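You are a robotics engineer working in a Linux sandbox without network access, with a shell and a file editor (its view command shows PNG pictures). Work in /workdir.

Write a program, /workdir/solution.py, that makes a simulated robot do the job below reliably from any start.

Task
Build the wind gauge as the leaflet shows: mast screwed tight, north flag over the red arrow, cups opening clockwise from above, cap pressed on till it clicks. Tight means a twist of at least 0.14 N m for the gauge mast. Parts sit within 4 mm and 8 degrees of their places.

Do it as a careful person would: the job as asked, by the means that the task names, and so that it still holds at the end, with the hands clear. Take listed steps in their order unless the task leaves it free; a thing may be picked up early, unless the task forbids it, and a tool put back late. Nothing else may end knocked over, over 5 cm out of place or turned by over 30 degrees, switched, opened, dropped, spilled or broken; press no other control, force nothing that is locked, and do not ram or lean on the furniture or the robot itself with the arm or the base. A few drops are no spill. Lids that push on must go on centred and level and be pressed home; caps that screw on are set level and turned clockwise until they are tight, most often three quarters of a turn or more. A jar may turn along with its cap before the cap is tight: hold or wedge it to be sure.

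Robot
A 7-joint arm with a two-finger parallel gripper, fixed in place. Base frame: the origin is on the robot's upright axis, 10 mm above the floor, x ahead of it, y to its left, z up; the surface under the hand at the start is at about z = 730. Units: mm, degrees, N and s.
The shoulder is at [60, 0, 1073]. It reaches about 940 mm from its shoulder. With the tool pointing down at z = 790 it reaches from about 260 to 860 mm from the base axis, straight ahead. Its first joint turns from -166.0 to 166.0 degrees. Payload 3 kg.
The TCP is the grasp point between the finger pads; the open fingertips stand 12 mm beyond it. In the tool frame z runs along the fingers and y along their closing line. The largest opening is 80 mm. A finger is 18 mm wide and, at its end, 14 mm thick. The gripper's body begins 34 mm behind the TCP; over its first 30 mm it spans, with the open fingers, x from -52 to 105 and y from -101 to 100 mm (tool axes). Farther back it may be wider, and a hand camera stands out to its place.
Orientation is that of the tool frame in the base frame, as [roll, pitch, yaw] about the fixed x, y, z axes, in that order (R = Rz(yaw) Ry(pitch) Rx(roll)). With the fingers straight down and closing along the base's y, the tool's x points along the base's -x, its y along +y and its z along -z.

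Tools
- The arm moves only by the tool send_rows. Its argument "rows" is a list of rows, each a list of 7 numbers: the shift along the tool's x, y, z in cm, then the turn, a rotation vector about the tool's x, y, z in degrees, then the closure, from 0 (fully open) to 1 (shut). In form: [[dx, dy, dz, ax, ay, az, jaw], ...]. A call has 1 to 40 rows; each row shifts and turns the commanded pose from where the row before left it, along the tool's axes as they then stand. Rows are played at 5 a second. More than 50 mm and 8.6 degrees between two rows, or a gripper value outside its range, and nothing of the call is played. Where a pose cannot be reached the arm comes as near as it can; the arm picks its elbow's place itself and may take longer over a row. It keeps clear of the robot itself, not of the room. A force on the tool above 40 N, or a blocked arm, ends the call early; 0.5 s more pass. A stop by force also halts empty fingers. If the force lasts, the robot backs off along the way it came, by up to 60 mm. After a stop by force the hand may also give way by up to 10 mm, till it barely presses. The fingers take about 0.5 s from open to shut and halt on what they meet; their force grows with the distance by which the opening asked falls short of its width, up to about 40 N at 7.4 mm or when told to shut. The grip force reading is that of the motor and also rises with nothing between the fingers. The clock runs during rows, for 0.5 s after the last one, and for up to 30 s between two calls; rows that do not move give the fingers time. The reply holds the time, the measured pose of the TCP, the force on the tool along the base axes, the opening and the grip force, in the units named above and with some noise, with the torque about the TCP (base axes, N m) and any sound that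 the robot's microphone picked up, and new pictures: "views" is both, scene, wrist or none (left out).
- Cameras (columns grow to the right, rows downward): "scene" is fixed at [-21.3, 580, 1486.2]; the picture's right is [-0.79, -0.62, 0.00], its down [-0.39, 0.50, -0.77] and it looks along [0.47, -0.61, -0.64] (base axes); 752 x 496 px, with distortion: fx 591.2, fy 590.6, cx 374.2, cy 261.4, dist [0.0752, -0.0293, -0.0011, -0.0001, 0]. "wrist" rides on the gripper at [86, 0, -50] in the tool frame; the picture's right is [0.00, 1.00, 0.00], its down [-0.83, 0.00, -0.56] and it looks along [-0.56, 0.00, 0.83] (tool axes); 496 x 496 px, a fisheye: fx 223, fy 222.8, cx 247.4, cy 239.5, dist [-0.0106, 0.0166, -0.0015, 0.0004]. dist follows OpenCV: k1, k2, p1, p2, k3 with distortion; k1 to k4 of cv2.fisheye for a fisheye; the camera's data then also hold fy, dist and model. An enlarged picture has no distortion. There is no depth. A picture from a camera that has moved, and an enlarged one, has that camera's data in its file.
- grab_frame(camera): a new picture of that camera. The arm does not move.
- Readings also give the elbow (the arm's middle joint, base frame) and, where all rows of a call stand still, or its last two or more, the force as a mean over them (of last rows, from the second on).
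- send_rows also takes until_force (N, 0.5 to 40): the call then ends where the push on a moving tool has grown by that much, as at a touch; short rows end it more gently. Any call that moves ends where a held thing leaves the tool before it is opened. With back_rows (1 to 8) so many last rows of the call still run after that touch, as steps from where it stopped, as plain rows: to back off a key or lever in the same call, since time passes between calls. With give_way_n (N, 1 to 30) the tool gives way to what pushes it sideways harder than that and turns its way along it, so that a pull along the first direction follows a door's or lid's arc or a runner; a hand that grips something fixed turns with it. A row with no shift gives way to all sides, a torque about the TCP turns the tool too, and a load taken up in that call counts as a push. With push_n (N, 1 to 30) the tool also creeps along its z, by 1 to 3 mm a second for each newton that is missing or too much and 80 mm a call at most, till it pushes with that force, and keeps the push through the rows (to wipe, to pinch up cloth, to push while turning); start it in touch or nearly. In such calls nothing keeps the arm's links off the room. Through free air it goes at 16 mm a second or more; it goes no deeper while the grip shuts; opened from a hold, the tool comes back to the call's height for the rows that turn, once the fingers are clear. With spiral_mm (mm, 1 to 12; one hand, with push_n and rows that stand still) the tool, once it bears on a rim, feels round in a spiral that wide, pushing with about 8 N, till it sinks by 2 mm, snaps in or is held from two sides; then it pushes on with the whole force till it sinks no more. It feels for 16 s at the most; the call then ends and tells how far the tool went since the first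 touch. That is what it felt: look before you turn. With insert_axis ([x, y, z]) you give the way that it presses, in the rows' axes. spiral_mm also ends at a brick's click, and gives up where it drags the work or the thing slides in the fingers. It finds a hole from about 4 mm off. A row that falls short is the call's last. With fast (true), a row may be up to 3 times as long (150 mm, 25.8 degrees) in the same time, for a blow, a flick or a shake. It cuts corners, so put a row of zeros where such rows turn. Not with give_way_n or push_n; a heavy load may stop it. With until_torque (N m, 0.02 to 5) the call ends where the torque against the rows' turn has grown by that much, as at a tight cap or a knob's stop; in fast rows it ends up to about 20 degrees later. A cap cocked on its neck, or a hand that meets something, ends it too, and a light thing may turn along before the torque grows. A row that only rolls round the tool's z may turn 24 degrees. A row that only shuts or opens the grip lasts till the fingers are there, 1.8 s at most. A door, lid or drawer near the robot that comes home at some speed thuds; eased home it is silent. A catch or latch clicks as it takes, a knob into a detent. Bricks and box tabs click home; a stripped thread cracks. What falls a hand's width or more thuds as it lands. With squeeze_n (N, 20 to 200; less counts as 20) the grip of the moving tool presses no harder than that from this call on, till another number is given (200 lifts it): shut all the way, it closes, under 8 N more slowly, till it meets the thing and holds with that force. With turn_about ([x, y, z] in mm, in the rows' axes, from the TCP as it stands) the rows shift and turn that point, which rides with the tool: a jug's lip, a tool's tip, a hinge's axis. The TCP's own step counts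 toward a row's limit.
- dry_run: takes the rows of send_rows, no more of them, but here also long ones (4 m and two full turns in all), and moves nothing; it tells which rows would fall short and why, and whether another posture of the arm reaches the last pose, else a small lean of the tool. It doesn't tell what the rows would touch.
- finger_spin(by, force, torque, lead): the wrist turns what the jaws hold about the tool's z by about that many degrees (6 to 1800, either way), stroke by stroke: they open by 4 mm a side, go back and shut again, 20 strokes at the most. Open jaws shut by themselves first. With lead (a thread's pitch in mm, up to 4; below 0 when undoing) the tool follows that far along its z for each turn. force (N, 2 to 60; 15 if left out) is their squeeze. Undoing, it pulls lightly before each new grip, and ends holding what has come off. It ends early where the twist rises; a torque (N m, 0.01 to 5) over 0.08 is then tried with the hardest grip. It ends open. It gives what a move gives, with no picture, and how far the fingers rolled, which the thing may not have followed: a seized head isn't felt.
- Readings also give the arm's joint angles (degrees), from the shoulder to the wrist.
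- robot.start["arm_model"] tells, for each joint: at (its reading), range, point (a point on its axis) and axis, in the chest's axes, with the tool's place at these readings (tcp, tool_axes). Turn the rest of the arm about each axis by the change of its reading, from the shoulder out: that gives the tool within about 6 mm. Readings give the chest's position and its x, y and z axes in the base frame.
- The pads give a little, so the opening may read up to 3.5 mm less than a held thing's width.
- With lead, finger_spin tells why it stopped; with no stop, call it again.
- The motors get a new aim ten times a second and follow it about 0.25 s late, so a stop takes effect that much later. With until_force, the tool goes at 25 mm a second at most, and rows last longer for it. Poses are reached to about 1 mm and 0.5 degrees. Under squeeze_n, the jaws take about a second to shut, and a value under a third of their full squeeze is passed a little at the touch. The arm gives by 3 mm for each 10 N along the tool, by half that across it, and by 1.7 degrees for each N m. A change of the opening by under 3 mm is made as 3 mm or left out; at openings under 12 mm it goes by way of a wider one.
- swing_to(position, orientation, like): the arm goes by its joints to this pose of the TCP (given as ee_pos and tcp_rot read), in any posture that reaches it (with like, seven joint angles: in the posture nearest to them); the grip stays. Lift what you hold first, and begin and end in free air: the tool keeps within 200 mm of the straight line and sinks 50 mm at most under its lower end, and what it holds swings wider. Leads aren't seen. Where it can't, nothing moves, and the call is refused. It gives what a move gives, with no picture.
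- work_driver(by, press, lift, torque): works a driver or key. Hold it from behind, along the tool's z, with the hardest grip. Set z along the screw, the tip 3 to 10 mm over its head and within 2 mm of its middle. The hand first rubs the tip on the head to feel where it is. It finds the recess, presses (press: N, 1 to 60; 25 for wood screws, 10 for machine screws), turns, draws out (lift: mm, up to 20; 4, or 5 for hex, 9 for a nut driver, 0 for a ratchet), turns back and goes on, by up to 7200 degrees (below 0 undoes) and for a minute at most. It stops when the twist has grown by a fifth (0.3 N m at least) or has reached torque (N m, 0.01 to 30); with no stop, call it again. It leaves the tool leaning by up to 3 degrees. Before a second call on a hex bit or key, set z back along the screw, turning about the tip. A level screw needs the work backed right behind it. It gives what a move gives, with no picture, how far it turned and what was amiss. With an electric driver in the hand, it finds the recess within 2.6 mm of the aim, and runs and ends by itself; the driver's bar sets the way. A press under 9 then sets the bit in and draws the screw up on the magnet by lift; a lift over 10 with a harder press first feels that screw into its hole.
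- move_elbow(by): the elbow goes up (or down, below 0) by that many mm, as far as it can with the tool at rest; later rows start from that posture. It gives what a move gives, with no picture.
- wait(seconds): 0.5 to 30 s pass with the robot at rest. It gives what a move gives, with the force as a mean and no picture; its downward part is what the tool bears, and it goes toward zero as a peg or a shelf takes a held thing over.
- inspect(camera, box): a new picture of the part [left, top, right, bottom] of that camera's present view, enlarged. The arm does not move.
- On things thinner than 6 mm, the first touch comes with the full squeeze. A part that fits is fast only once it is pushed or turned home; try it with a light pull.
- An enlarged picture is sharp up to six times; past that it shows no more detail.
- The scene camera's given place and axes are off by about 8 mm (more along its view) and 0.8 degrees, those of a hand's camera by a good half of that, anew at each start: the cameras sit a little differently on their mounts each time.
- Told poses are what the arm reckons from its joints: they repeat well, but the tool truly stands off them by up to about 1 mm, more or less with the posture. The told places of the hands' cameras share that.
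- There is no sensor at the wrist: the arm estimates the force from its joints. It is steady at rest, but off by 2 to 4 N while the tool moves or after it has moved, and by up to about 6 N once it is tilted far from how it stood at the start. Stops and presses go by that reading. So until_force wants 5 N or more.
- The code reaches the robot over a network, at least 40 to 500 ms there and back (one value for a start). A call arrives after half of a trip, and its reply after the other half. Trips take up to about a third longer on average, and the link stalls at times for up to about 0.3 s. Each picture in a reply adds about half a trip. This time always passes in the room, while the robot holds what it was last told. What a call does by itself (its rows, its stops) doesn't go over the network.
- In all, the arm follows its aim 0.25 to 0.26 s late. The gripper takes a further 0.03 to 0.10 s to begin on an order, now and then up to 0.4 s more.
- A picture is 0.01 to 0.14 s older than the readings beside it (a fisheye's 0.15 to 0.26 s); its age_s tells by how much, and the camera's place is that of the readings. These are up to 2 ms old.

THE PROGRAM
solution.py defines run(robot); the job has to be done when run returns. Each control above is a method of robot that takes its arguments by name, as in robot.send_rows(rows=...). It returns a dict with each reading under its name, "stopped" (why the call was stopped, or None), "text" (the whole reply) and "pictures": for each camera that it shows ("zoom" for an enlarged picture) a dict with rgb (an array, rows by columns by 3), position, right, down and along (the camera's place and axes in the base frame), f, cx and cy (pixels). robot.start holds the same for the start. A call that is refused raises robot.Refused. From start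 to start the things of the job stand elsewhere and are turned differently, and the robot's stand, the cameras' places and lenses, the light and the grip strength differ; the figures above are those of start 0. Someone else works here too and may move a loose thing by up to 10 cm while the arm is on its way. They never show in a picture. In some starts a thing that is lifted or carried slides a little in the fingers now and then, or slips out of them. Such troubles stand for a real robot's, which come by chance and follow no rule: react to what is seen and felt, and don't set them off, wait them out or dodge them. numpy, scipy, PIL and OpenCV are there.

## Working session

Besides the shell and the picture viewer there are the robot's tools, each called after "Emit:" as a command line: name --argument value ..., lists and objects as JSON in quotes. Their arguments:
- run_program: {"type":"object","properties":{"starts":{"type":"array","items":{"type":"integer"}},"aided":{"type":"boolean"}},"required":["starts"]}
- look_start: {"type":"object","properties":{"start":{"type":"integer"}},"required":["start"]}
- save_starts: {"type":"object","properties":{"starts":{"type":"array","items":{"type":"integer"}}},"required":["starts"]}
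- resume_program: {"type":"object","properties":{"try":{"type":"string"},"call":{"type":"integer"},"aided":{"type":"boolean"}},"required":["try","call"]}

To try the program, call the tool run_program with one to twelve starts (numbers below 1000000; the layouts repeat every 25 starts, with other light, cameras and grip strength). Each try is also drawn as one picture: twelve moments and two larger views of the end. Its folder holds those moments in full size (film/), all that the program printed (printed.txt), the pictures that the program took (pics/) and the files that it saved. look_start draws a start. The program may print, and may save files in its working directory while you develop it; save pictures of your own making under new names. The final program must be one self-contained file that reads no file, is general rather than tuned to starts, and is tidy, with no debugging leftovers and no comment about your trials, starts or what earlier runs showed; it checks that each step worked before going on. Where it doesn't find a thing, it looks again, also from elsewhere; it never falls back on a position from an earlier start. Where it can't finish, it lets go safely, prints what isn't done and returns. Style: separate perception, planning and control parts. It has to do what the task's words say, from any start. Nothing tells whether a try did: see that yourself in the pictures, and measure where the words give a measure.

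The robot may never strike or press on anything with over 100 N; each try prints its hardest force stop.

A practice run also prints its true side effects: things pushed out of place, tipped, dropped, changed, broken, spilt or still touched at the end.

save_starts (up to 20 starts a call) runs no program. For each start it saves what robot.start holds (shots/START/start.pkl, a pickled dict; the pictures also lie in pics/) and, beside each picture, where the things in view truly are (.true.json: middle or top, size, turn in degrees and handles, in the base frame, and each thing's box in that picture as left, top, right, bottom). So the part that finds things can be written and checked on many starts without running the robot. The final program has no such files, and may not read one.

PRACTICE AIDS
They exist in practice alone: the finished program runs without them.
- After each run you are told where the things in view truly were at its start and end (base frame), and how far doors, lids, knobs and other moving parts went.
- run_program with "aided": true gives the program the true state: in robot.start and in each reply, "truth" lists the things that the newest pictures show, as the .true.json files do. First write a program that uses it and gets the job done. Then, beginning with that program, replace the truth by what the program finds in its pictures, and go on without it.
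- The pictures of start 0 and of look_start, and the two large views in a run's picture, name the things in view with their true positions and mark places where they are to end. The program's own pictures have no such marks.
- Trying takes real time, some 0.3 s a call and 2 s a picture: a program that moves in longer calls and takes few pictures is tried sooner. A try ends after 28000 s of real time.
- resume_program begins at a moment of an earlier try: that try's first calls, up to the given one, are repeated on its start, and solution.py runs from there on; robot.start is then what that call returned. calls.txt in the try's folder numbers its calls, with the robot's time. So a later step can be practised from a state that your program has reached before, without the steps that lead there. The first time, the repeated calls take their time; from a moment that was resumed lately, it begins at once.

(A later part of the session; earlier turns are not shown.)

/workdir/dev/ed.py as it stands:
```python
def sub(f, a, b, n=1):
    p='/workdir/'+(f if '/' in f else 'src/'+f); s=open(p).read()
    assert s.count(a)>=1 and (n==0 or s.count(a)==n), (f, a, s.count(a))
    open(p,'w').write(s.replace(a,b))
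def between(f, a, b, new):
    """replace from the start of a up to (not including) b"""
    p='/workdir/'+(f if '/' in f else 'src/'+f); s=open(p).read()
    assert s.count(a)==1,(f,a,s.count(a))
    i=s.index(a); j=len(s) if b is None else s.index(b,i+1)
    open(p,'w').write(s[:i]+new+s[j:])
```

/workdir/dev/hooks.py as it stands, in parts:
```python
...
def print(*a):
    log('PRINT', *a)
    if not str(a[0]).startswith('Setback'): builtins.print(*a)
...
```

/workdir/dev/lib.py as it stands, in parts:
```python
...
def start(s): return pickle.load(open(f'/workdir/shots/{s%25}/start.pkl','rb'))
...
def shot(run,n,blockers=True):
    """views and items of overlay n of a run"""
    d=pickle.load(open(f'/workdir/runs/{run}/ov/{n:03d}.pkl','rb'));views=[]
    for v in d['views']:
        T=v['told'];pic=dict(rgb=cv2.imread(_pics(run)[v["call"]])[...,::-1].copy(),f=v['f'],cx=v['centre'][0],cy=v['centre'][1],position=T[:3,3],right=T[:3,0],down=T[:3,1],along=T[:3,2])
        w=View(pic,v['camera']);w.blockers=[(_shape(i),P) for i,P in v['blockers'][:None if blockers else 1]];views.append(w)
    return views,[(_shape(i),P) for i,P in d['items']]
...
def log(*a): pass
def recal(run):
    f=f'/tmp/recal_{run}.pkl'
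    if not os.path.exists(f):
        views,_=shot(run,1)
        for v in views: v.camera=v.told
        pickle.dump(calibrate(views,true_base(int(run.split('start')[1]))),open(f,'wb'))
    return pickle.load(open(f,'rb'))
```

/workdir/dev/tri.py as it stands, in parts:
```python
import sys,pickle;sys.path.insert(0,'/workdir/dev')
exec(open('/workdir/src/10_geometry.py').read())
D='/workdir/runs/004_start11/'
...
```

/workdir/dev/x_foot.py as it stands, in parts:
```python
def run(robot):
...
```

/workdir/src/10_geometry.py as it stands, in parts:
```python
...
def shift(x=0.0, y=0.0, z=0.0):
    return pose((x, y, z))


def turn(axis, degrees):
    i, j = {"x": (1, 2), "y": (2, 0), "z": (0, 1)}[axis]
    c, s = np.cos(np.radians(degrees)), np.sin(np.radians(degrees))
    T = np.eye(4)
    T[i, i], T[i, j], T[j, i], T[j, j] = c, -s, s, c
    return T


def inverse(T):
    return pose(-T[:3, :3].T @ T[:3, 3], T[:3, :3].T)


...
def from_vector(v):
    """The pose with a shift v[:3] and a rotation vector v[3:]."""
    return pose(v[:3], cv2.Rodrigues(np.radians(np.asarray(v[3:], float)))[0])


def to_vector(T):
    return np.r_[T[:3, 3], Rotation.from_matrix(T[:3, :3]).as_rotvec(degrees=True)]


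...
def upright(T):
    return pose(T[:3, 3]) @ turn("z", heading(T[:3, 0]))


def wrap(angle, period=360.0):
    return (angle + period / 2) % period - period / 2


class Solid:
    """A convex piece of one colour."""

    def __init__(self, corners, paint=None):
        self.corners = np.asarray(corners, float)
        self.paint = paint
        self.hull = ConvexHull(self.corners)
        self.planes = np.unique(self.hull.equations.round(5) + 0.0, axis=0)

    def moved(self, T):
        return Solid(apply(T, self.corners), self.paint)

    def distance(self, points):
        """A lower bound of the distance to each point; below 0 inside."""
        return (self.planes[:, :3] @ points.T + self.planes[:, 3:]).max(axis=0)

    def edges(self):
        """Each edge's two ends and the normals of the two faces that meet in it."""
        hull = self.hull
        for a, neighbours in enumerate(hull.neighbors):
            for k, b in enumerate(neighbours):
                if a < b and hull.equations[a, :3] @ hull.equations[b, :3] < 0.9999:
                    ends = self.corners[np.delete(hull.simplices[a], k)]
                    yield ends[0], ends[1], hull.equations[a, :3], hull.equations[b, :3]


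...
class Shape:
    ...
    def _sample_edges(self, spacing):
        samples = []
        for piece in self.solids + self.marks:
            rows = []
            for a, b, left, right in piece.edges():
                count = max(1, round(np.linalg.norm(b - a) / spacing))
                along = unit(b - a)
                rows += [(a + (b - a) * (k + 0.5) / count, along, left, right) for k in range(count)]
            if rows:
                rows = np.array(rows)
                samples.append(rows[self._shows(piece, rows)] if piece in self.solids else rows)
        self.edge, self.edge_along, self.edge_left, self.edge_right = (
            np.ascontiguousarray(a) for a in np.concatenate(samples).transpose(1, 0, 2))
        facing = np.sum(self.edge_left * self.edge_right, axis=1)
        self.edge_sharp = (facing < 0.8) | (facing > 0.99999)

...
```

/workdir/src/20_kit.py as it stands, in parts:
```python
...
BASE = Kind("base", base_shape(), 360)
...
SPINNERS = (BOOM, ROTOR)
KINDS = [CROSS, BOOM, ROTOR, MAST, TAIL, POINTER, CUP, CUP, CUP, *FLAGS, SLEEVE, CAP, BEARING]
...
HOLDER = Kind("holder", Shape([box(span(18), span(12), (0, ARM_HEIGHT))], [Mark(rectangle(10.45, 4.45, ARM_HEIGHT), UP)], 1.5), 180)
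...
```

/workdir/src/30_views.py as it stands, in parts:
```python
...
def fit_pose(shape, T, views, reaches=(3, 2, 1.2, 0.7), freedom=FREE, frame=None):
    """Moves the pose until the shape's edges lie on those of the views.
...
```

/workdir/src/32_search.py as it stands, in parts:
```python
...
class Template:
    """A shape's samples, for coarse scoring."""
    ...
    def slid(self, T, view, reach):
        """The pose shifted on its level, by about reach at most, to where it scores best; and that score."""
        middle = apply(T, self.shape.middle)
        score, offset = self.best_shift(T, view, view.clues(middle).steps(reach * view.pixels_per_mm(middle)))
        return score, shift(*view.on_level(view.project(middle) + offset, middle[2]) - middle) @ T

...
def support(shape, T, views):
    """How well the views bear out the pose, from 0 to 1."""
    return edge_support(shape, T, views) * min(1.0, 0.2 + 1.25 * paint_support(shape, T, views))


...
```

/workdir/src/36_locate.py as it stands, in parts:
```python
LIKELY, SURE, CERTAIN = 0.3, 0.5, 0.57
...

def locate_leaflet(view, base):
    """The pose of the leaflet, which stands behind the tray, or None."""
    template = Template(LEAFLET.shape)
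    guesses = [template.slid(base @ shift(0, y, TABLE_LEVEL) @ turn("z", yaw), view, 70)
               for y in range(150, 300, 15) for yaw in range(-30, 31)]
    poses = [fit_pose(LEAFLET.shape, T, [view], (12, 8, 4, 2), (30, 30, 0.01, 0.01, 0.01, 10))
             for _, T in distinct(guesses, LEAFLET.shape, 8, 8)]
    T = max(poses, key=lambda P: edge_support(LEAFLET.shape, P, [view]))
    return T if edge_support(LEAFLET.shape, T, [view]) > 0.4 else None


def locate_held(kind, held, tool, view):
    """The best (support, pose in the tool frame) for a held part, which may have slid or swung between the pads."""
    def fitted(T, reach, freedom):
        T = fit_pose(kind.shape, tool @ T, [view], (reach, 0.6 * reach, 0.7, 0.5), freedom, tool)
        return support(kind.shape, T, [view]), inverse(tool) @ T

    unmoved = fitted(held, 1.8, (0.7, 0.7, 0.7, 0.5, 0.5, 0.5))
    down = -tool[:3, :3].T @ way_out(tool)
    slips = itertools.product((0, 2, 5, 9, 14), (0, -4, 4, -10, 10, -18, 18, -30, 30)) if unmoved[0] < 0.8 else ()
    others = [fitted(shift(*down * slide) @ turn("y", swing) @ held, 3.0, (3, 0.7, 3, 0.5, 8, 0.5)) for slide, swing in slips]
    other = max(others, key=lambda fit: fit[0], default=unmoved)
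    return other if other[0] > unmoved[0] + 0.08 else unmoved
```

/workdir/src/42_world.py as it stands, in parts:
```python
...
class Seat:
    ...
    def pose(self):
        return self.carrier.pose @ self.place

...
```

```bash
cd /workdir && grep -m2 "held compass" runs/019_start4/log.txt runs/019_start12/log.txt | cut -c1-140; python3 - <<'EOF'
exec(open('dev/ed.py').read())
sub('10_geometry.py','''    """A convex piece of one colour."""

    def __init__(self, corners, paint=None):''','''    """A convex piece of one colour."""

    def __init__(self, corners, paint=None):''')
sub('10_geometry.py','''        samples = []
        for piece in self.solids + self.marks:''','''        """On steel, which mirrors its surroundings, no edge counts as sharp: only its outline shows."""
        samples, matt = [], []
        for piece in self.solids + self.marks:''')
sub('10_geometry.py','''else rows)
        self.edge,''','''else rows)
                matt += [piece.paint != "steel"] * len(samples[-1])
        self.edge,''')
sub('10_geometry.py','self.edge_sharp = (facing < 0.8) | (facing > 0.99999)','self.edge_sharp = ((facing < 0.8) | (facing > 0.99999)) & matt')
sub('36_locate.py','other[0] > unmoved[0] + 0.08','other[0] > 1.1 * unmoved[0] + 0.05')
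EOF
P=cup python3 dev/heldtest.py 019_start{4,19,12,15,10,16,18,22}
```

```text
runs/019_start4/log.txt:107 523 #12 held compass cross 0.88 [0.1 -0.1 -0 -0.1 -0.1 0.2] 41.80
runs/019_start4/log.txt:112 535 #13 held compass cross 0.92 [0 0.2 1.4 -0.8 0.4 4] 41.40
runs/019_start12/log.txt:142 628 #17 held compass cross 0.89 [-0.2 0.2 0.2 0.1 0.1 -0] 41.50
runs/019_start12/log.txt:147 644 #18 held compass cross 0.91 [0 0.2 3.4 -0.7 -0.1 2.6] 41.50
19 1092 cup -10>+83 | 59/50 x0.6 z-1.0 s-0.1 (-0.5) | 62/57 x-0.0 z0.0 s-0.1 (-0.5)
19 1146 cup -15>+74 | 53/53 x-0.1 z-0.0 s0.1 (0.5) | 62/57 x0.7 z-0.8 s-0.6 (0.0)
19 1227 cup +50>-42 | 54/58 x-0.2 z-0.2 s-0.0 (0.4) | 55/54 x-0.1 z-0.0 s0.0 (2.0)
t4 1159 cup -20>+72 | 63/64 x-0.0 z0.0 s0.0 (-0.0) | 59/61 x-0.1 z-0.2 s0.0 (-0.1)
t4 1212 cup -5>+83 | 64/65 x-0.1 z-0.1 s-0.0 (-0.3) | 64/66 x0.1 z0.1 s-0.0 (-0.0)
t4 1264 cup +50>-42 | 61/61 x0.0 z-0.1 s-0.0 (1.1) | 52/49 x0.1 z0.1 s0.0 (3.5)
t4 1385 cup +25>-57 | 68/70 x-0.1 z-0.2 s-0.0 (-1.6) | 67/67 x-0.0 z0.1 s-0.0 (1.0)
15 1039 cup -10>+79 | 58/59 x-0.0 z-0.1 s-0.0 (-0.2) | 63/64 x0.0 z-0.4 s-1.0 (-0.7)
15 1093 cup +50>-53 | 63/64 x-0.1 z-0.1 s-0.0 (-0.4) | 62/74 x-0.2 z-0.2 s-0.0 (-0.9)
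15 1145 cup +45>-50 | 52/60 x-0.0 z0.1 s0.0 (1.7) | 55/62 x0.0 z0.0 s-0.0 (0.1)
12 1392 cup -9>+80 | 56/58 x0.1 z0.3 s-0.0 (-0.2) | 55/59 x-0.1 z-0.1 s0.0 (-0.6)
12 1470 cup -10>+83 | 63/61 x-0.3 z0.3 s-1.7 (-1.2) | 55/54 x0.4 z2.2 s4.1 (3.2)
12 1523 cup -40>+51 | 49/59 x0.1 z0.2 s0.0 (-0.2) | 49/45 x0.1 z0.1 s-0.0 (0.0)
12 1567 cup +0>-2 | 68/75 x-0.1 z0.3 s-0.1 (1.2) | 61/66 x-0.1 z-0.0 s-0.0 (0.7)
12 1685 cup +20>-72 | 74/75 x0.0 z0.0 s-0.0 (-0.0) | 62/64 x0.1 z0.3 s0.0 (0.2)
16 879 cup +10>-81 | 61/61 x-1.0 z0.6 s0.1 (0.0) | 57/62 x0.1 z0.0 s-0.0 (-1.5)
16 933 cup +20>-73 | 64/65 x-0.1 z-0.1 s-0.0 (-1.0) | 61/62 x-0.0 z0.0 s-0.0 (0.4)
16 985 cup -20>+70 | 61/62 x0.1 z0.1 s-0.1 (-0.6) | 62/64 x0.2 z0.2 s-0.1 (-0.0)
16 1027 cup +30>+27 | 66/69 x0.2 z0.4 s-0.0 (0.0) | 73/74 x-0.1 z-0.0 s-0.0 (0.3)
10 1153 cup -20>+83 | 58/55 x0.6 z-1.1 s1.0 (0.9) | 55/58 x-0.0 z-0.1 s0.0 (-0.7)
10 1260 cup -5>+83 | 61/50 x-0.6 z1.2 s-0.8 (0.1) | 59/56 x-0.2 z-0.2 s0.0 (0.7)
10 1327 cup -9>+81 | 59/61 x-0.1 z-0.1 s-0.0 (-0.4) | 56/56 x-0.0 z-0.1 s0.0 (0.3)
18 957 cup -10>+83 | 65/67 x0.1 z-0.1 s0.0 (0.2) | 60/64 x-0.0 z-0.2 s0.0 (0.5)
18 1027 cup -4>+83 | 66/63 x0.6 z0.2 s-0.4 (0.5) | 66/65 x0.2 z0.1 s-0.0 (-0.6)
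18 1080 cup -10>+81 | 56/58 x0.1 z0.2 s0.0 (-0.1) | 56/64 x-0.1 z0.0 s-0.0 (-0.7)
22 935 cup -10>+81 | 64/66 x0.0 z0.2 s0.1 (0.4) | 69/76 x-0.1 z0.1 s0.1 (0.0)
22 1014 cup +5>-81 | 64/65 x0.1 z0.0 s-0.0 (-0.3) | 61/60 x0.2 z0.2 s-0.0 (-0.4)
22 1067 cup +40>-54 | 67/69 x0.0 z-0.1 s-0.0 (-0.7) | 63/64 x-0.0 z-0.0 s-0.0 (-0.1)
```

```bash
cd /workdir && python3 - <<'EOF'
exec(open('dev/ed.py').read())
sub('36_locate.py','(3, 0.7, 3, 0.5, 8, 0.5))','(3, 0.7, 3, 2, 8, 5))')
sub('36_locate.py','''def locate_leaflet(''','''def locate_standing(kind, T, views):
    """The best (support, pose) for a thing that stands flat on the tray, near this pose."""
    template = Template(kind.shape)
    starts = [T] + [template.slid(T @ turn("z", yaw), view, 15)[1] for view in views for yaw in (-6, -3, 0, 3, 6)]
    poses = [fit_pose(kind.shape, P, views, (2.5, 1.5, 1.0, 0.7), (5, 5, 0.5, 0.01, 0.01, 3)) for P in starts]
    return max(((support(kind.shape, P, views), P) for P in poses), key=lambda fit: fit[0])


def locate_seated(kind, T, views, rises):
    """The best (support, pose) for a part that should sit at this pose. It may stand higher by a rise, or have spun."""
    freedom = (0.7, 0.7, 0.7, 2, 2, 10) if kind in SPINNERS else (1, 1, 1, 1, 1, 1.5)

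    def fitted(start):
        P = fit_pose(kind.shape, start, views, (3, 2, 1.2, 0.7), freedom, pose(start[:3, 3]))
        return support(kind.shape, P, views), P

    expected = fitted(T)
    if expected[0] > 0.7:
        return expected
    template = Template(kind.shape)
    starts = [T @ shift(z=rise) for rise in rises] + [template.slid(T, view, 5)[1] for view in views]
    if kind in SPINNERS:
        starts += [T @ turn("z", wrap(yaw, kind.period)) for yaw in range(0, kind.period, 4)]
    other = max(map(fitted, starts), key=lambda fit: fit[0], default=expected)
    return other if other[0] > max(1.1 * expected[0] + 0.05, LIKELY + 0.1) else expected


def locate_leaflet(''')
EOF
cat > dev/meastest.py <<'EOF'
exec(open('/workdir/dev/lib.py').read())
import re
from multiprocessing import Pool
def vec(s): return np.array(s.split('[')[1].split(']')[0].split(),float)
def f(run):
    out=[];E=recal(run)[0];final=False
    for l in open(f'runs/{run}/log.txt'):
        if 'MOUNTED mast cap' in l: final=True
        if 'FINAL mast cap' in l: break
        if ' #' in l and ' measure ' in l:
            n=int(l.split('#')[1].split()[0]);V,items=shot(run,n)
            for v in V: v.camera=v.told@E
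            kind=[q for q in KINDS+[BASE,HOLDER] if q.shape is items[0][0]][0];T=items[0][1]@inverse(from_vector(vec(l)))
            if kind in (BASE,HOLDER): T=upright(T);T[2,3]=recal(run)[1][2,3];sc,P=locate_standing(kind,T,V)
            else: sc,P=locate_seated(kind,T,V,(-3,3,6,9))
            out.append((kind.name+('F' if final else ''),run[-2:],n,sc,to_vector(inverse(T)@P),vec(l)))
    return out
R=sum(Pool(2).map(f,sys.argv[1:],1),[])
for name in sorted({r[0] for r in R}):
    Q=sorted([r for r in R if r[0]==name],key=lambda r:r[3]);s=np.array([r[3] for r in Q])
    print('%-19s'%name,len(Q),'med %.2f'%np.median(s),'low',' '.join('%s#%d:%.2f'%r[1:4] for r in Q[:3]),'rms',np.sqrt(np.mean([r[4]**2 for r in Q],0)).round(1)[:5],'max',np.abs([r[4] for r in Q]).max(0).round(1)[:3])
EOF
time python3 dev/meastest.py 019_start{4,19,12,15,10,16,18,22,21}
```

```text
base                74 med 0.73 low 12#40:0.29 21#78:0.49 t4#31:0.62 rms [1.1 1.6 0.2 0.  0. ] max [4.9 5.7 0.6]
brass bearing       8 med 0.80 low 15#105:0.71 10#145:0.72 t4#123:0.77 rms [0.4 0.4 1.  0.1 0.1] max [0.7 1.  1.3]
brass bearingF      8 med 0.39 low 15#204:0.22 t4#242:0.27 18#199:0.36 rms [0.4 0.6 0.5 0.1 0.1] max [0.8 1.4 0.9]
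compass cross       109 med 0.89 low t4#56:0.11 21#161:0.69 15#40:0.72 rms [0.4 0.5 0.5 0.3 0.2] max [1.1 1.6 2. ]
compass crossF      8 med 0.84 low 15#198:0.80 12#254:0.80 19#213:0.84 rms [0.3 0.6 0.4 0.3 0.2] max [0.6 1.4 0.8]
east flag           9 med 0.91 low 12#114:0.88 19#102:0.88 22#67:0.90 rms [0.3 0.3 0.7 0.3 0.1] max [0.4 0.6 1.3]
east flagF          8 med 0.87 low t4#240:0.70 12#258:0.84 19#217:0.86 rms [0.6 0.3 1.1 0.1 0.3] max [1.1 0.6 2.6]
gauge mast          122 med 0.75 low 21#77:0.54 t4#26:0.54 12#166:0.59 rms [0.4 0.4 0.4 0.2 0.2] max [1.5 3.3 3.7]
gauge mastF         8 med 0.73 low 15#199:0.65 22#185:0.65 12#255:0.71 rms [0.3 0.2 0.1 0.1 0.1] max [0.5 0.4 0.3]
holder              48 med 0.91 low 21#97:0.61 10#71:0.70 10#129:0.72 rms [0.6 3.9 0.2 0.  0. ] max [1.4 8.7 0.4]
mast cap            16 med 0.87 low 18#190:0.85 16#180:0.85 10#245:0.86 rms [0.6 0.8 0.7 0.2 0.2] max [1.2 2.1 1.2]
mast capF           8 med 0.88 low 22#199:0.73 10#263:0.84 t4#251:0.87 rms [0.8 3.1 0.5 0.2 0.4] max [1.5 8.4 0.7]
north flag          10 med 0.91 low 19#83:0.86 10#83:0.89 12#81:0.90 rms [0.2 0.3 0.6 0.1 0.1] max [0.5 0.5 1.1]
north flagF         8 med 0.87 low 15#200:0.82 12#256:0.85 10#250:0.85 rms [0.6 0.3 0.5 0.2 0.2] max [1.1 0.8 0.9]
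south flag          40 med 0.86 low t4#47:0.01 21#131:0.05 21#96:0.55 rms [0.4 0.6 1.1 0.4 0.2] max [1.2 1.9 4.4]
south flagF         8 med 0.86 low 19#218:0.82 10#253:0.83 12#259:0.83 rms [0.3 0.5 0.7 0.4 0.2] max [0.7 0.9 1.4]
spacer sleeve       8 med 0.92 low 19#161:0.88 t4#163:0.91 10#187:0.91 rms [0.3 0.5 0.6 0.1 0.1] max [0.5 0.9 0.9]
spacer sleeveF      8 med 0.91 low 22#194:0.69 19#223:0.83 t4#246:0.90 rms [0.5 1.1 0.4 0.3 0.2] max [0.8 2.2 0.8]
three-armed rotor   60 med 0.87 low 12#240:0.77 12#197:0.80 19#188:0.80 rms [0.4 0.3 0.4 1.  0.8] max [2.  0.7 1.4]
three-armed rotorF  8 med 0.86 low 22#195:0.71 12#265:0.79 10#259:0.81 rms [2.  0.5 0.3 0.6 1.1] max [5.4 1.1 0.6]
vane boom           40 med 0.90 low t4#150:0.74 15#123:0.75 16#116:0.78 rms [0.3 0.3 0.5 0.5 1. ] max [0.6 0.7 1.3]
vane boomF          8 med 0.83 low 16#188:0.71 22#191:0.80 t4#243:0.82 rms [0.3 0.4 0.4 0.7 0.2] max [0.5 0.8 0.7]
vane pointer        9 med 0.88 low 15#122:0.70 10#163:0.84 19#143:0.87 rms [0.3 0.6 0.6 0.4 0.1] max [0.5 1.  1.2]
vane pointerF       8 med 0.85 low 10#256:0.56 16#189:0.76 22#192:0.79 rms [0.7 0.6 0.7 0.4 0.2] max [1.  1.  1.2]
vane tail           8 med 0.63 low 16#117:0.55 15#141:0.62 18#129:0.63 rms [0.9 0.4 0.5 0.2 1. ] max [1.3 0.7 0.9]
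vane tailF          8 med 0.87 low 19#222:0.85 t4#245:0.85 16#190:0.86 rms [0.3 1.1 1.9 0.3 0.4] max [0.7 2.5 5.1]
west flag           9 med 0.88 low 16#64:0.48 19#94:0.56 15#77:0.84 rms [0.2 0.3 0.4 0.2 0.1] max [0.3 0.7 0.7]
west flagF          8 med 0.88 low 12#257:0.52 19#216:0.80 t4#239:0.81 rms [0.2 0.5 0.6 0.2 0.2] max [0.3 0.9 1. ]
wind cup            27 med 0.63 low t4#209:0.04 12#198:0.45 19#202:0.48 rms [0.2 0.8 0.4 0.8 0.2] max [0.5 3.1 0.9]
wind cupF           24 med 0.55 low 22#198:0.11 10#260:0.25 12#266:0.34 rms [0.8 0.9 0.8 0.7 0.3] max [3.4 1.8 3.3]
real	1m59.966s
user	3m42.796s
sys	0m7.909s
```

```bash
cd /workdir && wc -l src/*.py && cat src/52_scout.py
```

```text
   244 src/10_geometry.py
   196 src/20_kit.py
   221 src/30_views.py
   262 src/32_search.py
    34 src/34_calibrate.py
   112 src/36_locate.py
   106 src/40_arm.py
   166 src/42_world.py
   409 src/44_planner.py
    92 src/46_leaflet.py
   159 src/50_control.py
   269 src/52_scout.py
   248 src/54_handler.py
   127 src/60_job.py
  2645 total


# =============================================================================
# Control: looking for things
# =============================================================================

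BENCH_LEVEL = 745.0
SPOT_SPACING = 50


def grid_of_spots(half_length, half_width):
    return np.array([(x, y, 0) for x in range(-half_length, half_length + 1, SPOT_SPACING)
                     for y in range(-half_width, half_width + 1, SPOT_SPACING)])


def find_base(arm, cameras, kinematics):
    """The base's rough pose, from the scene camera or else from the wrist camera swept over the bench."""
    def views():
        yield cameras.scene()
        start = arm.joints
        for swing in (0, 30, 60, -30):
            posture = start + (swing, 0, 0, -15, 0, 15, 0)
            arm.swing(kinematics.tool_at(posture), posture)
            arm.settle()
            yield cameras.wrist(apply(arm.tool, (-50, 0, 330)), 300)
            yield cameras.scene()

    for view in views():
        fits = search(BASE, [view], red_spots(view, BENCH_LEVEL), 55)
        if fits and fits[0][0] > 0.45:
            return upright(fits[0][1])
    raise Setback("the base is nowhere to be seen")


class Scout:
    """Moves the wrist camera about and keeps the world up to date."""

    def __init__(self, mover, cameras):
        self.mover, self.cameras = mover, cameras
        self.arm, self.router, self.world = mover.arm, mover.router, mover.router.world
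        self.mistaken = []

    def picture(self, point, radius, without=()):
        """A view from where the hand is, in which the hand and the other known things are accounted for."""
        view = self.cameras.wrist(point, radius)
        view.blockers.append((hand_outline(round(self.arm.opening)), self.arm.tool))
        for shape, T in self.world.bodies(without):
            view.account_for(shape, T)
        return view

    def sights(self, point, pitch, bearing=0.0, loose=False):
        """Lines of sight near the one that leans by pitch, toward a bearing counted from the arm's; with their costs."""
        outward = heading(point - self.router.kinematics.shoulder)

        def sight(lean, way):
            return (turn("z", outward + way) @ turn("y", -lean))[:3, 2] * -1

        wanted = sight(pitch, bearing)
        others = [sight(lean, way) for lean in range(12, 65, 12) for way in range(0, 360, 30)]
        return [(s, angle_between(s, wanted) / 12) for s in [wanted] + others if loose or angle_between(s, wanted) < 35]

    def look(self, point, radius, distance, sights, without=()):
        """A view of the ball about the point along one of the sights, or None if the arm reaches none."""
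        self.mover.withdraw()
        for farther in (1, 1.2):
            postures = self.router.viewpoints(point, distance * farther, sights, self.cameras.mount, self.arm.joints, self.mover.load)
            for posture in itertools.islice(postures, 4):
                with contextlib.suppress(NoWay):
                    self.mover.travel(posture)
                    self.arm.settle()
                    return self.picture(point, radius, without)
        return None

    def views_of(self, part, T, pitch, radius, count, without=()):
        """Views of a part at this pose from well apart, in which little hides it."""
        shape = part.kind.shape
        point, marks = apply(T, shape.middle), apply(T, thinned(shape.skin, 30))
        others = [(other, inverse(P)) for other, P in self.world.bodies((part,))
                  if np.linalg.norm((apply(P, other.middle) - point)[:2]) < 250 and apply(P, other.corners)[:, 2].max() > point[2] + 8]

        def hidden_share(sight):
            hidden = [other.hides(apply(back, point - 300 * sight), apply(back, marks)) for other, back in others]
            return np.any(hidden, axis=0).mean()

        sights = [(s, abs(angle_between(s, -UP) - pitch) / 15 + 5 * hidden_share(s)) for s, _ in self.sights(point, pitch, loose=True)]
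        views = []
        for _ in range(count):
            view = self.look(point, radius, 290, sorted(sights, key=lambda s: s[1])[:36], (part, *without))
            if view is not None:
                views.append(view)
                sights = [(s, cost) for s, cost in sights if angle_between(s, point - view.eye) > 27]
        return views

    def measure_base(self):
        """Finds the base's exact pose and, with it, how the wrist camera truly sits."""
        point = apply(self.world.tray, (0, 0, 30))
        view = self.look(point, 150, 400, self.sights(point, 20))
        fits = search(BASE, [self._bare(view)], [self.world.tray[:3, 3]], 70) if view else []
        if not fits or fits[0][0] < LIKELY:
            raise Setback("the base is not where the first look showed it")
        self.world.lay_out(upright(fits[0][1]))
        point = apply(self.world.tray, (0, 0, 30))
        views = [self.look(point, 92, 300, self.sights(point, pitch, bearing))
                 for pitch, bearing in ((45, 0), (42, 70), (25, 140), (25, -140), (42, -70))]
        views = [self._bare(view) for view in views if view]
        result = calibrate(views, self.world.tray)
        if result is None:
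            raise Setback("the views of the base don't agree")
        self.cameras.error = result[0]
        self.world.lay_out(result[1])
        for view in views: view.camera = view.told @ result[0]  # dev
        show("base", views, BASE.shape, self.world.tray, to_vector(self.cameras.error))  # dev

    @staticmethod
    def _bare(view):
        """The view with only the hand accounted for."""
        del view.blockers[1:]
        return view

    def measure_leaflet(self):
        point = apply(self.world.tray, (0, 260, 100))
        view = self.look(point, 300, 480, self.sights(point, 45))
        self.world.leaflet = view and locate_leaflet(view, self.world.tray)
        show("leaflet", [view], LEAFLET.shape, self.world.leaflet)  # dev

    def _likelihood(self, part):
        """A function that tells how likely a pose is for the part.

        The part has to be on the bench, in nothing else and not where it was sought in vain; it is seldom far off the tray.
        """
        shape, others = part.kind.shape, self.world.bodies((part,))

        def likelihood(T):
            points, middle = apply(T, thinned(shape.skin, 100)), apply(T, shape.middle)
            lowest = apply(T, shape.corners)[:, 2].min() - self.world.tray[2, 3]
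            possible = (TABLE_LEVEL - 12 < lowest < 90
                        and all(np.mean(other.distance(apply(inverse(P), points)) < -1.5) < 0.3 for other, P in others)
                        and not any(kind is part.kind and np.linalg.norm(spot - middle) < 15 for kind, spot in self.mistaken))
            off_tray = GROUND[0].distance(apply(inverse(self.world.tray), [middle]) * (1, 1, 0))[0]
            return possible * np.clip(1.1 - off_tray / 400, 0.75, 1)

        return likelihood

    def _take_stock(self, parts, views, spots):
        """Finds the parts in wide views, one after the other; returns those whose places are in doubt."""
        last_poses = [[] if part.pose is None else [part.pose] for part in parts]
        for part in parts:
            part.pose = part.seat = None
        for view in views if self.world.leaflet is not None else ():
            view.account_for(LEAFLET.shape, self.world.leaflet)
        doubtful = []
        for part, last in zip(parts, last_poses):
            guesses = homes(part.kind, self.world.tray) + last
            score, T = locate(part.kind, views, guesses, spots, 0.72 * SPOT_SPACING, self._likelihood(part))
            log("stock", part.kind.name, round(score, 2), T)  # dev
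            if score > LIKELY:
                part.pose = T
                for view in views:
                    view.account_for(part.kind.shape, T)
            if score < CERTAIN + 0.04:
                doubtful.append(part)
        show_all("stock", views, self.world)  # dev
        return doubtful

    def survey(self, pitch=0):
        """Looks over the whole bench for all the loose parts; returns those whose places are in doubt."""
        loose = [part for part in self.world.parts if not part.mounted and part is not self.mover.part]
        points = apply(self.world.tray, [(x, -25, 10) for x in range(-380, 381, 190)])
        views = [self.look(point, 235, 430, self.sights(point, pitch), loose) for point in points[::-1]]
        spots = apply(self.world.tray, grid_of_spots(580, 225))
        return self._take_stock(loose, [view for view in views if view], spots)

    def look_around(self, point):
        """Looks for the loose parts near a point, and for those that are lost."""
        loose = [part for part in self.world.parts if not part.mounted and part is not self.mover.part
                 and (part.pose is None or np.linalg.norm((part.middle - point)[:2]) < 130)]
        point = np.r_[point[:2], self.world.tray[2, 3]]
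        view = self.look(point, 190, 400, self.sights(point, 0), loose)
        if view:
            self._take_stock(loose, [view], point + grid_of_spots(125, 125))

    def examine(self, part):
        """Measures a loose part from near by; tells whether it is where it was thought to be."""
        views = self.views_of(part, part.pose, 25, max(70, part.kind.shape.radius + 20), 2)
        spot = np.r_[part.middle[:2], self.world.tray[2, 3]]
        score, T = locate(part.kind, views, [part.pose], [spot], 30, self._likelihood(part))
        show("examine " + part.kind.name, views, part.kind.shape, T, score)  # dev
        part.pose = T if score > SURE - 0.08 else None
        return part.pose is not None

    def measure(self, part):
        """Measures a part that sits in a seat or carries one; tells whether it is there."""
        kind = part.kind
        views = self.views_of(part, part.pose, 40, max(45, kind.shape.radius + 15), 2)
        score, T = refine(kind.shape, part.pose, views)
        if score < SURE and kind in SPINNERS:
            fits = [refine(kind.shape, part.pose @ turn("z", wrap(yaw, kind.period)), views) for yaw in range(0, kind.period, 5)]
            score, T = max(fits, key=lambda fit: fit[0])
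        if not kind.period:
            T = T @ turn("z", heading((inverse(T) @ part.pose)[:3, 0]))
        show("measure " + kind.name, views, kind.shape, T, score, to_vector(inverse(part.pose) @ T))  # dev
        if score > LIKELY:
            self.world.move(part, T)
        return score > LIKELY

    def measure_carrier(self, carrier):
        """Measures a carrier; where it isn't found, the base may have been moved with all that is on it."""
        if self.measure(carrier):
            return
        base = self.world.base
        views = self.views_of(base, base.pose, 35, 190, 2, [part for part in self.world.parts if part.seat])
        fits = search(BASE, views, [base.pose[:3, 3]], 110)
        if fits and fits[0][0] > LIKELY:
            self.world.move(base, upright(fits[0][1]))
            self.measure(base)
        if not self.measure(carrier):
            raise Setback(f"the {carrier.kind.name} is not where it was")

    def sight_from_above(self, part, point):
        """Corrects a part's pose by a look at the point where the hand is about to take it."""
        shape = part.kind.shape
        self.arm.settle()
        view = self.picture(point, min(shape.radius + 25, 60), (part,))
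        T = fit_pose(shape, part.pose, [view], (3, 2, 1.2, 0.7), (2, 2, 0.3, 0.2, 0.2, 2))
        show("hover " + part.kind.name, [view], shape, T, support(shape, T, [view]), to_vector(inverse(part.pose) @ T))  # dev
        if support(shape, T, [view]) < LIKELY - 0.05:
            raise Setback(f"the {part.kind.name} is no longer where it lay")
        part.pose = T

    def sight_carrier(self, carrier, view):
        """Corrects a carrier's pose by the view from the hand's place over its seat."""
        kind = carrier.kind
        freedom = (0.5, 0.5, 0.2, 1, 1, 3) if kind in SPINNERS else (0.6, 0.6, 0.2, 0.01, 0.01, 0.3)

        def fitted(yaw):
            T = fit_pose(kind.shape, carrier.pose @ turn("z", yaw), views, (2.5, 1.5, 0.8, 0.5), freedom, pose(carrier.pose[:3, 3]))
            return support(kind.shape, T, views), T

        views = [view] + ([self.picture(carrier.pose[:3, 3], kind.shape.radius + 5)] if kind in SPINNERS else [])
        for view in views:
            view.blockers = [(other, T) for other, T in view.blockers if T is not carrier.pose]
            view.blockers.append((self.mover.part.kind.shape, self.arm.tool @ self.mover.held))
        score, T = fitted(0)
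        if score < SURE and kind in SPINNERS:
            other = max((fitted(wrap(yaw, kind.period)) for yaw in range(0, kind.period, 3)), key=lambda fit: fit[0])
            score, T = other if other[0] > score + 0.08 else (score, T)
        show("carrier " + kind.name, views, kind.shape, T, score, to_vector(inverse(carrier.pose) @ T))  # dev
        if score > LIKELY:
            self.world.move(carrier, T)

    def pin_down(self, part):
        """Makes sure of a part's pose, looking ever more widely for it."""
        if part.seat:
            self.measure_carrier(part.seat.carrier)
            if self.measure(part) and part.seat.holds(part, loosely=True):
                return
            part.seat = None
        last = None if part.pose is None else part.middle
        if last is not None and self.examine(part):
            return
        searches = [functools.partial(self.look_around, last)] * (last is not None)
        for widen in searches + [self.survey, functools.partial(self.survey, 30)]:
            widen()
            if part.pose is not None:
                spot = part.middle
                if self.examine(part):
                    return
                self.mistaken = [*self.mistaken[-8:], (part.kind, spot)]
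        raise Setback(f"the {part.kind.name} is nowhere to be seen")
```

```bash
cd /workdir && cat src/60_job.py
```

```text
# =============================================================================
# The job
# =============================================================================

class Job:
    MOST_MOVES = 12

    def __init__(self, robot):
        arm = Arm(robot)
        cameras, kinematics = Cameras(robot, arm), Kinematics(robot.start)
        self.world = World(find_base(arm, cameras, kinematics))
        router = Router(kinematics, self.world)
        self.mover, self.planner = Mover(arm, router), Planner(router)
        self.assembly = Assembly(self.planner)
        self.scout = Scout(self.mover, cameras)
        self.handler = Handler(self.mover, self.scout, self.planner)

    def persist(self, step, tries):
        """Repeats a step until it tells that it is done; tells whether it did."""
        for _ in range(tries):
            try:
                if step():
                    return True
            except Setback as setback:
                print(f"Setback: {setback}.")
                self.handler.let_go()
        return False

    def get_bearings(self):
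        self.scout.measure_base()
        self.scout.measure_leaflet()
        for part in self.scout.survey():
            with contextlib.suppress(Setback):
                self.scout.pin_down(part)
        dump(self.world, self.planner)  # dev
        return True

    def carry_out(self, transfer):
        log("PLAN", describe(transfer))  # dev
        if transfer.goal.seat:
            self.scout.measure_carrier(transfer.goal.seat.carrier)
        self.handler.carry_out(transfer)

    def set_aside(self, part):
        self.scout.pin_down(part)
        transfer = self.assembly.aside(part)
        if transfer:
            self.carry_out(transfer)
        return True

    def advance(self, part, seats):
        """Makes the next move on a measured part's way to one of the seats."""
        dump(self.world, self.planner)  # dev
        measured = [part]
        while (transfer := self.assembly.next_transfer(part, seats)) and transfer.part not in measured:
            self.scout.pin_down(transfer.part)
            measured.append(transfer.part)
        if transfer is None:
            self.scout.look_around(part.middle)
            self.assembly.cleared.clear()
            raise Setback(f"the hand has no way to take the {part.kind.name}")
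        self.carry_out(transfer)
        self.assembly.cleared.add((transfer.part, part))

    def stand_up(self, flag):
        """Works toward having the flag stand in a holder; tells whether it does."""
        self.scout.pin_down(flag)
        if any(seat.holds(flag) for seat in self.assembly.racks + self.assembly.seats(flag)):
            return True
        self.advance(flag, self.assembly.free_racks(flag) or self.assembly.seats(flag))
        return False

    def mount(self, part):
        """Works toward having the part fast in its seat; tells whether it is."""
        self.scout.pin_down(part)
        seats = self.assembly.seats(part)
        seat = next((seat for seat in seats if seat.holds(part, loosely=True)), None)
        if seat is None:
            self.advance(part, seats)
            return False
        if part.seat is not seat:
            part.pose, part.seat = seat.aligned(part), seat
        fasten = {MAST: self.handler.screw_tight, CAP: self.handler.press_home}.get(part.kind)
        if fasten:
            fasten(part)
            self.scout.pin_down(part)
        part.mounted = seat.holds(part)
        log("MOUNTED", part.kind.name, part.mounted, seat.misfit(part))  # dev
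        return part.mounted

    def assemble(self):
        """Takes the leaflet's steps that are still open, in their order; tells whether all are done."""
        last_flag = self.world.part(SOUTH)
        for part in [part for part in self.assembly.steps if not part.mounted]:
            if part.kind is NORTH and not last_flag.mounted:
                self.persist(functools.partial(self.stand_up, last_flag), self.MOST_MOVES)
            if not self.persist(functools.partial(self.mount, part), self.MOST_MOVES):
                return False
        return True

    def inspect(self):
        """Looks the finished gauge over; tells whether every part still sits in its place."""
        for part in self.assembly.steps:
            part.mounted = self.scout.measure(part) and part.seat.holds(part)
            log("FINAL", part.kind.name, part.mounted, part.seat.misfit(part), to_vector(inverse(part.seat.pose) @ part.pose)[5])  # dev
        return all(part.mounted for part in self.world.parts)

    def build(self):
        if self.persist(self.get_bearings, 3):
            for part in self.assembly.hemmed_in():
                self.persist(functools.partial(self.set_aside, part), 4)
            self.persist(lambda: not self.assemble() or self.inspect(), 3)
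        with contextlib.suppress(Setback):
            self.mover.withdraw()
        return [part.kind.name for part in self.assembly.steps if not part.mounted]


def run(robot):
    robot = Logged(robot)  # dev
    try:
        missing = Job(robot).build()
    except Setback as setback:
        print(f"Not done: {setback}, so nothing is built.")
    else:
        print("Not done: " + ", ".join(missing) + "." if missing else "The wind gauge is built.")
```

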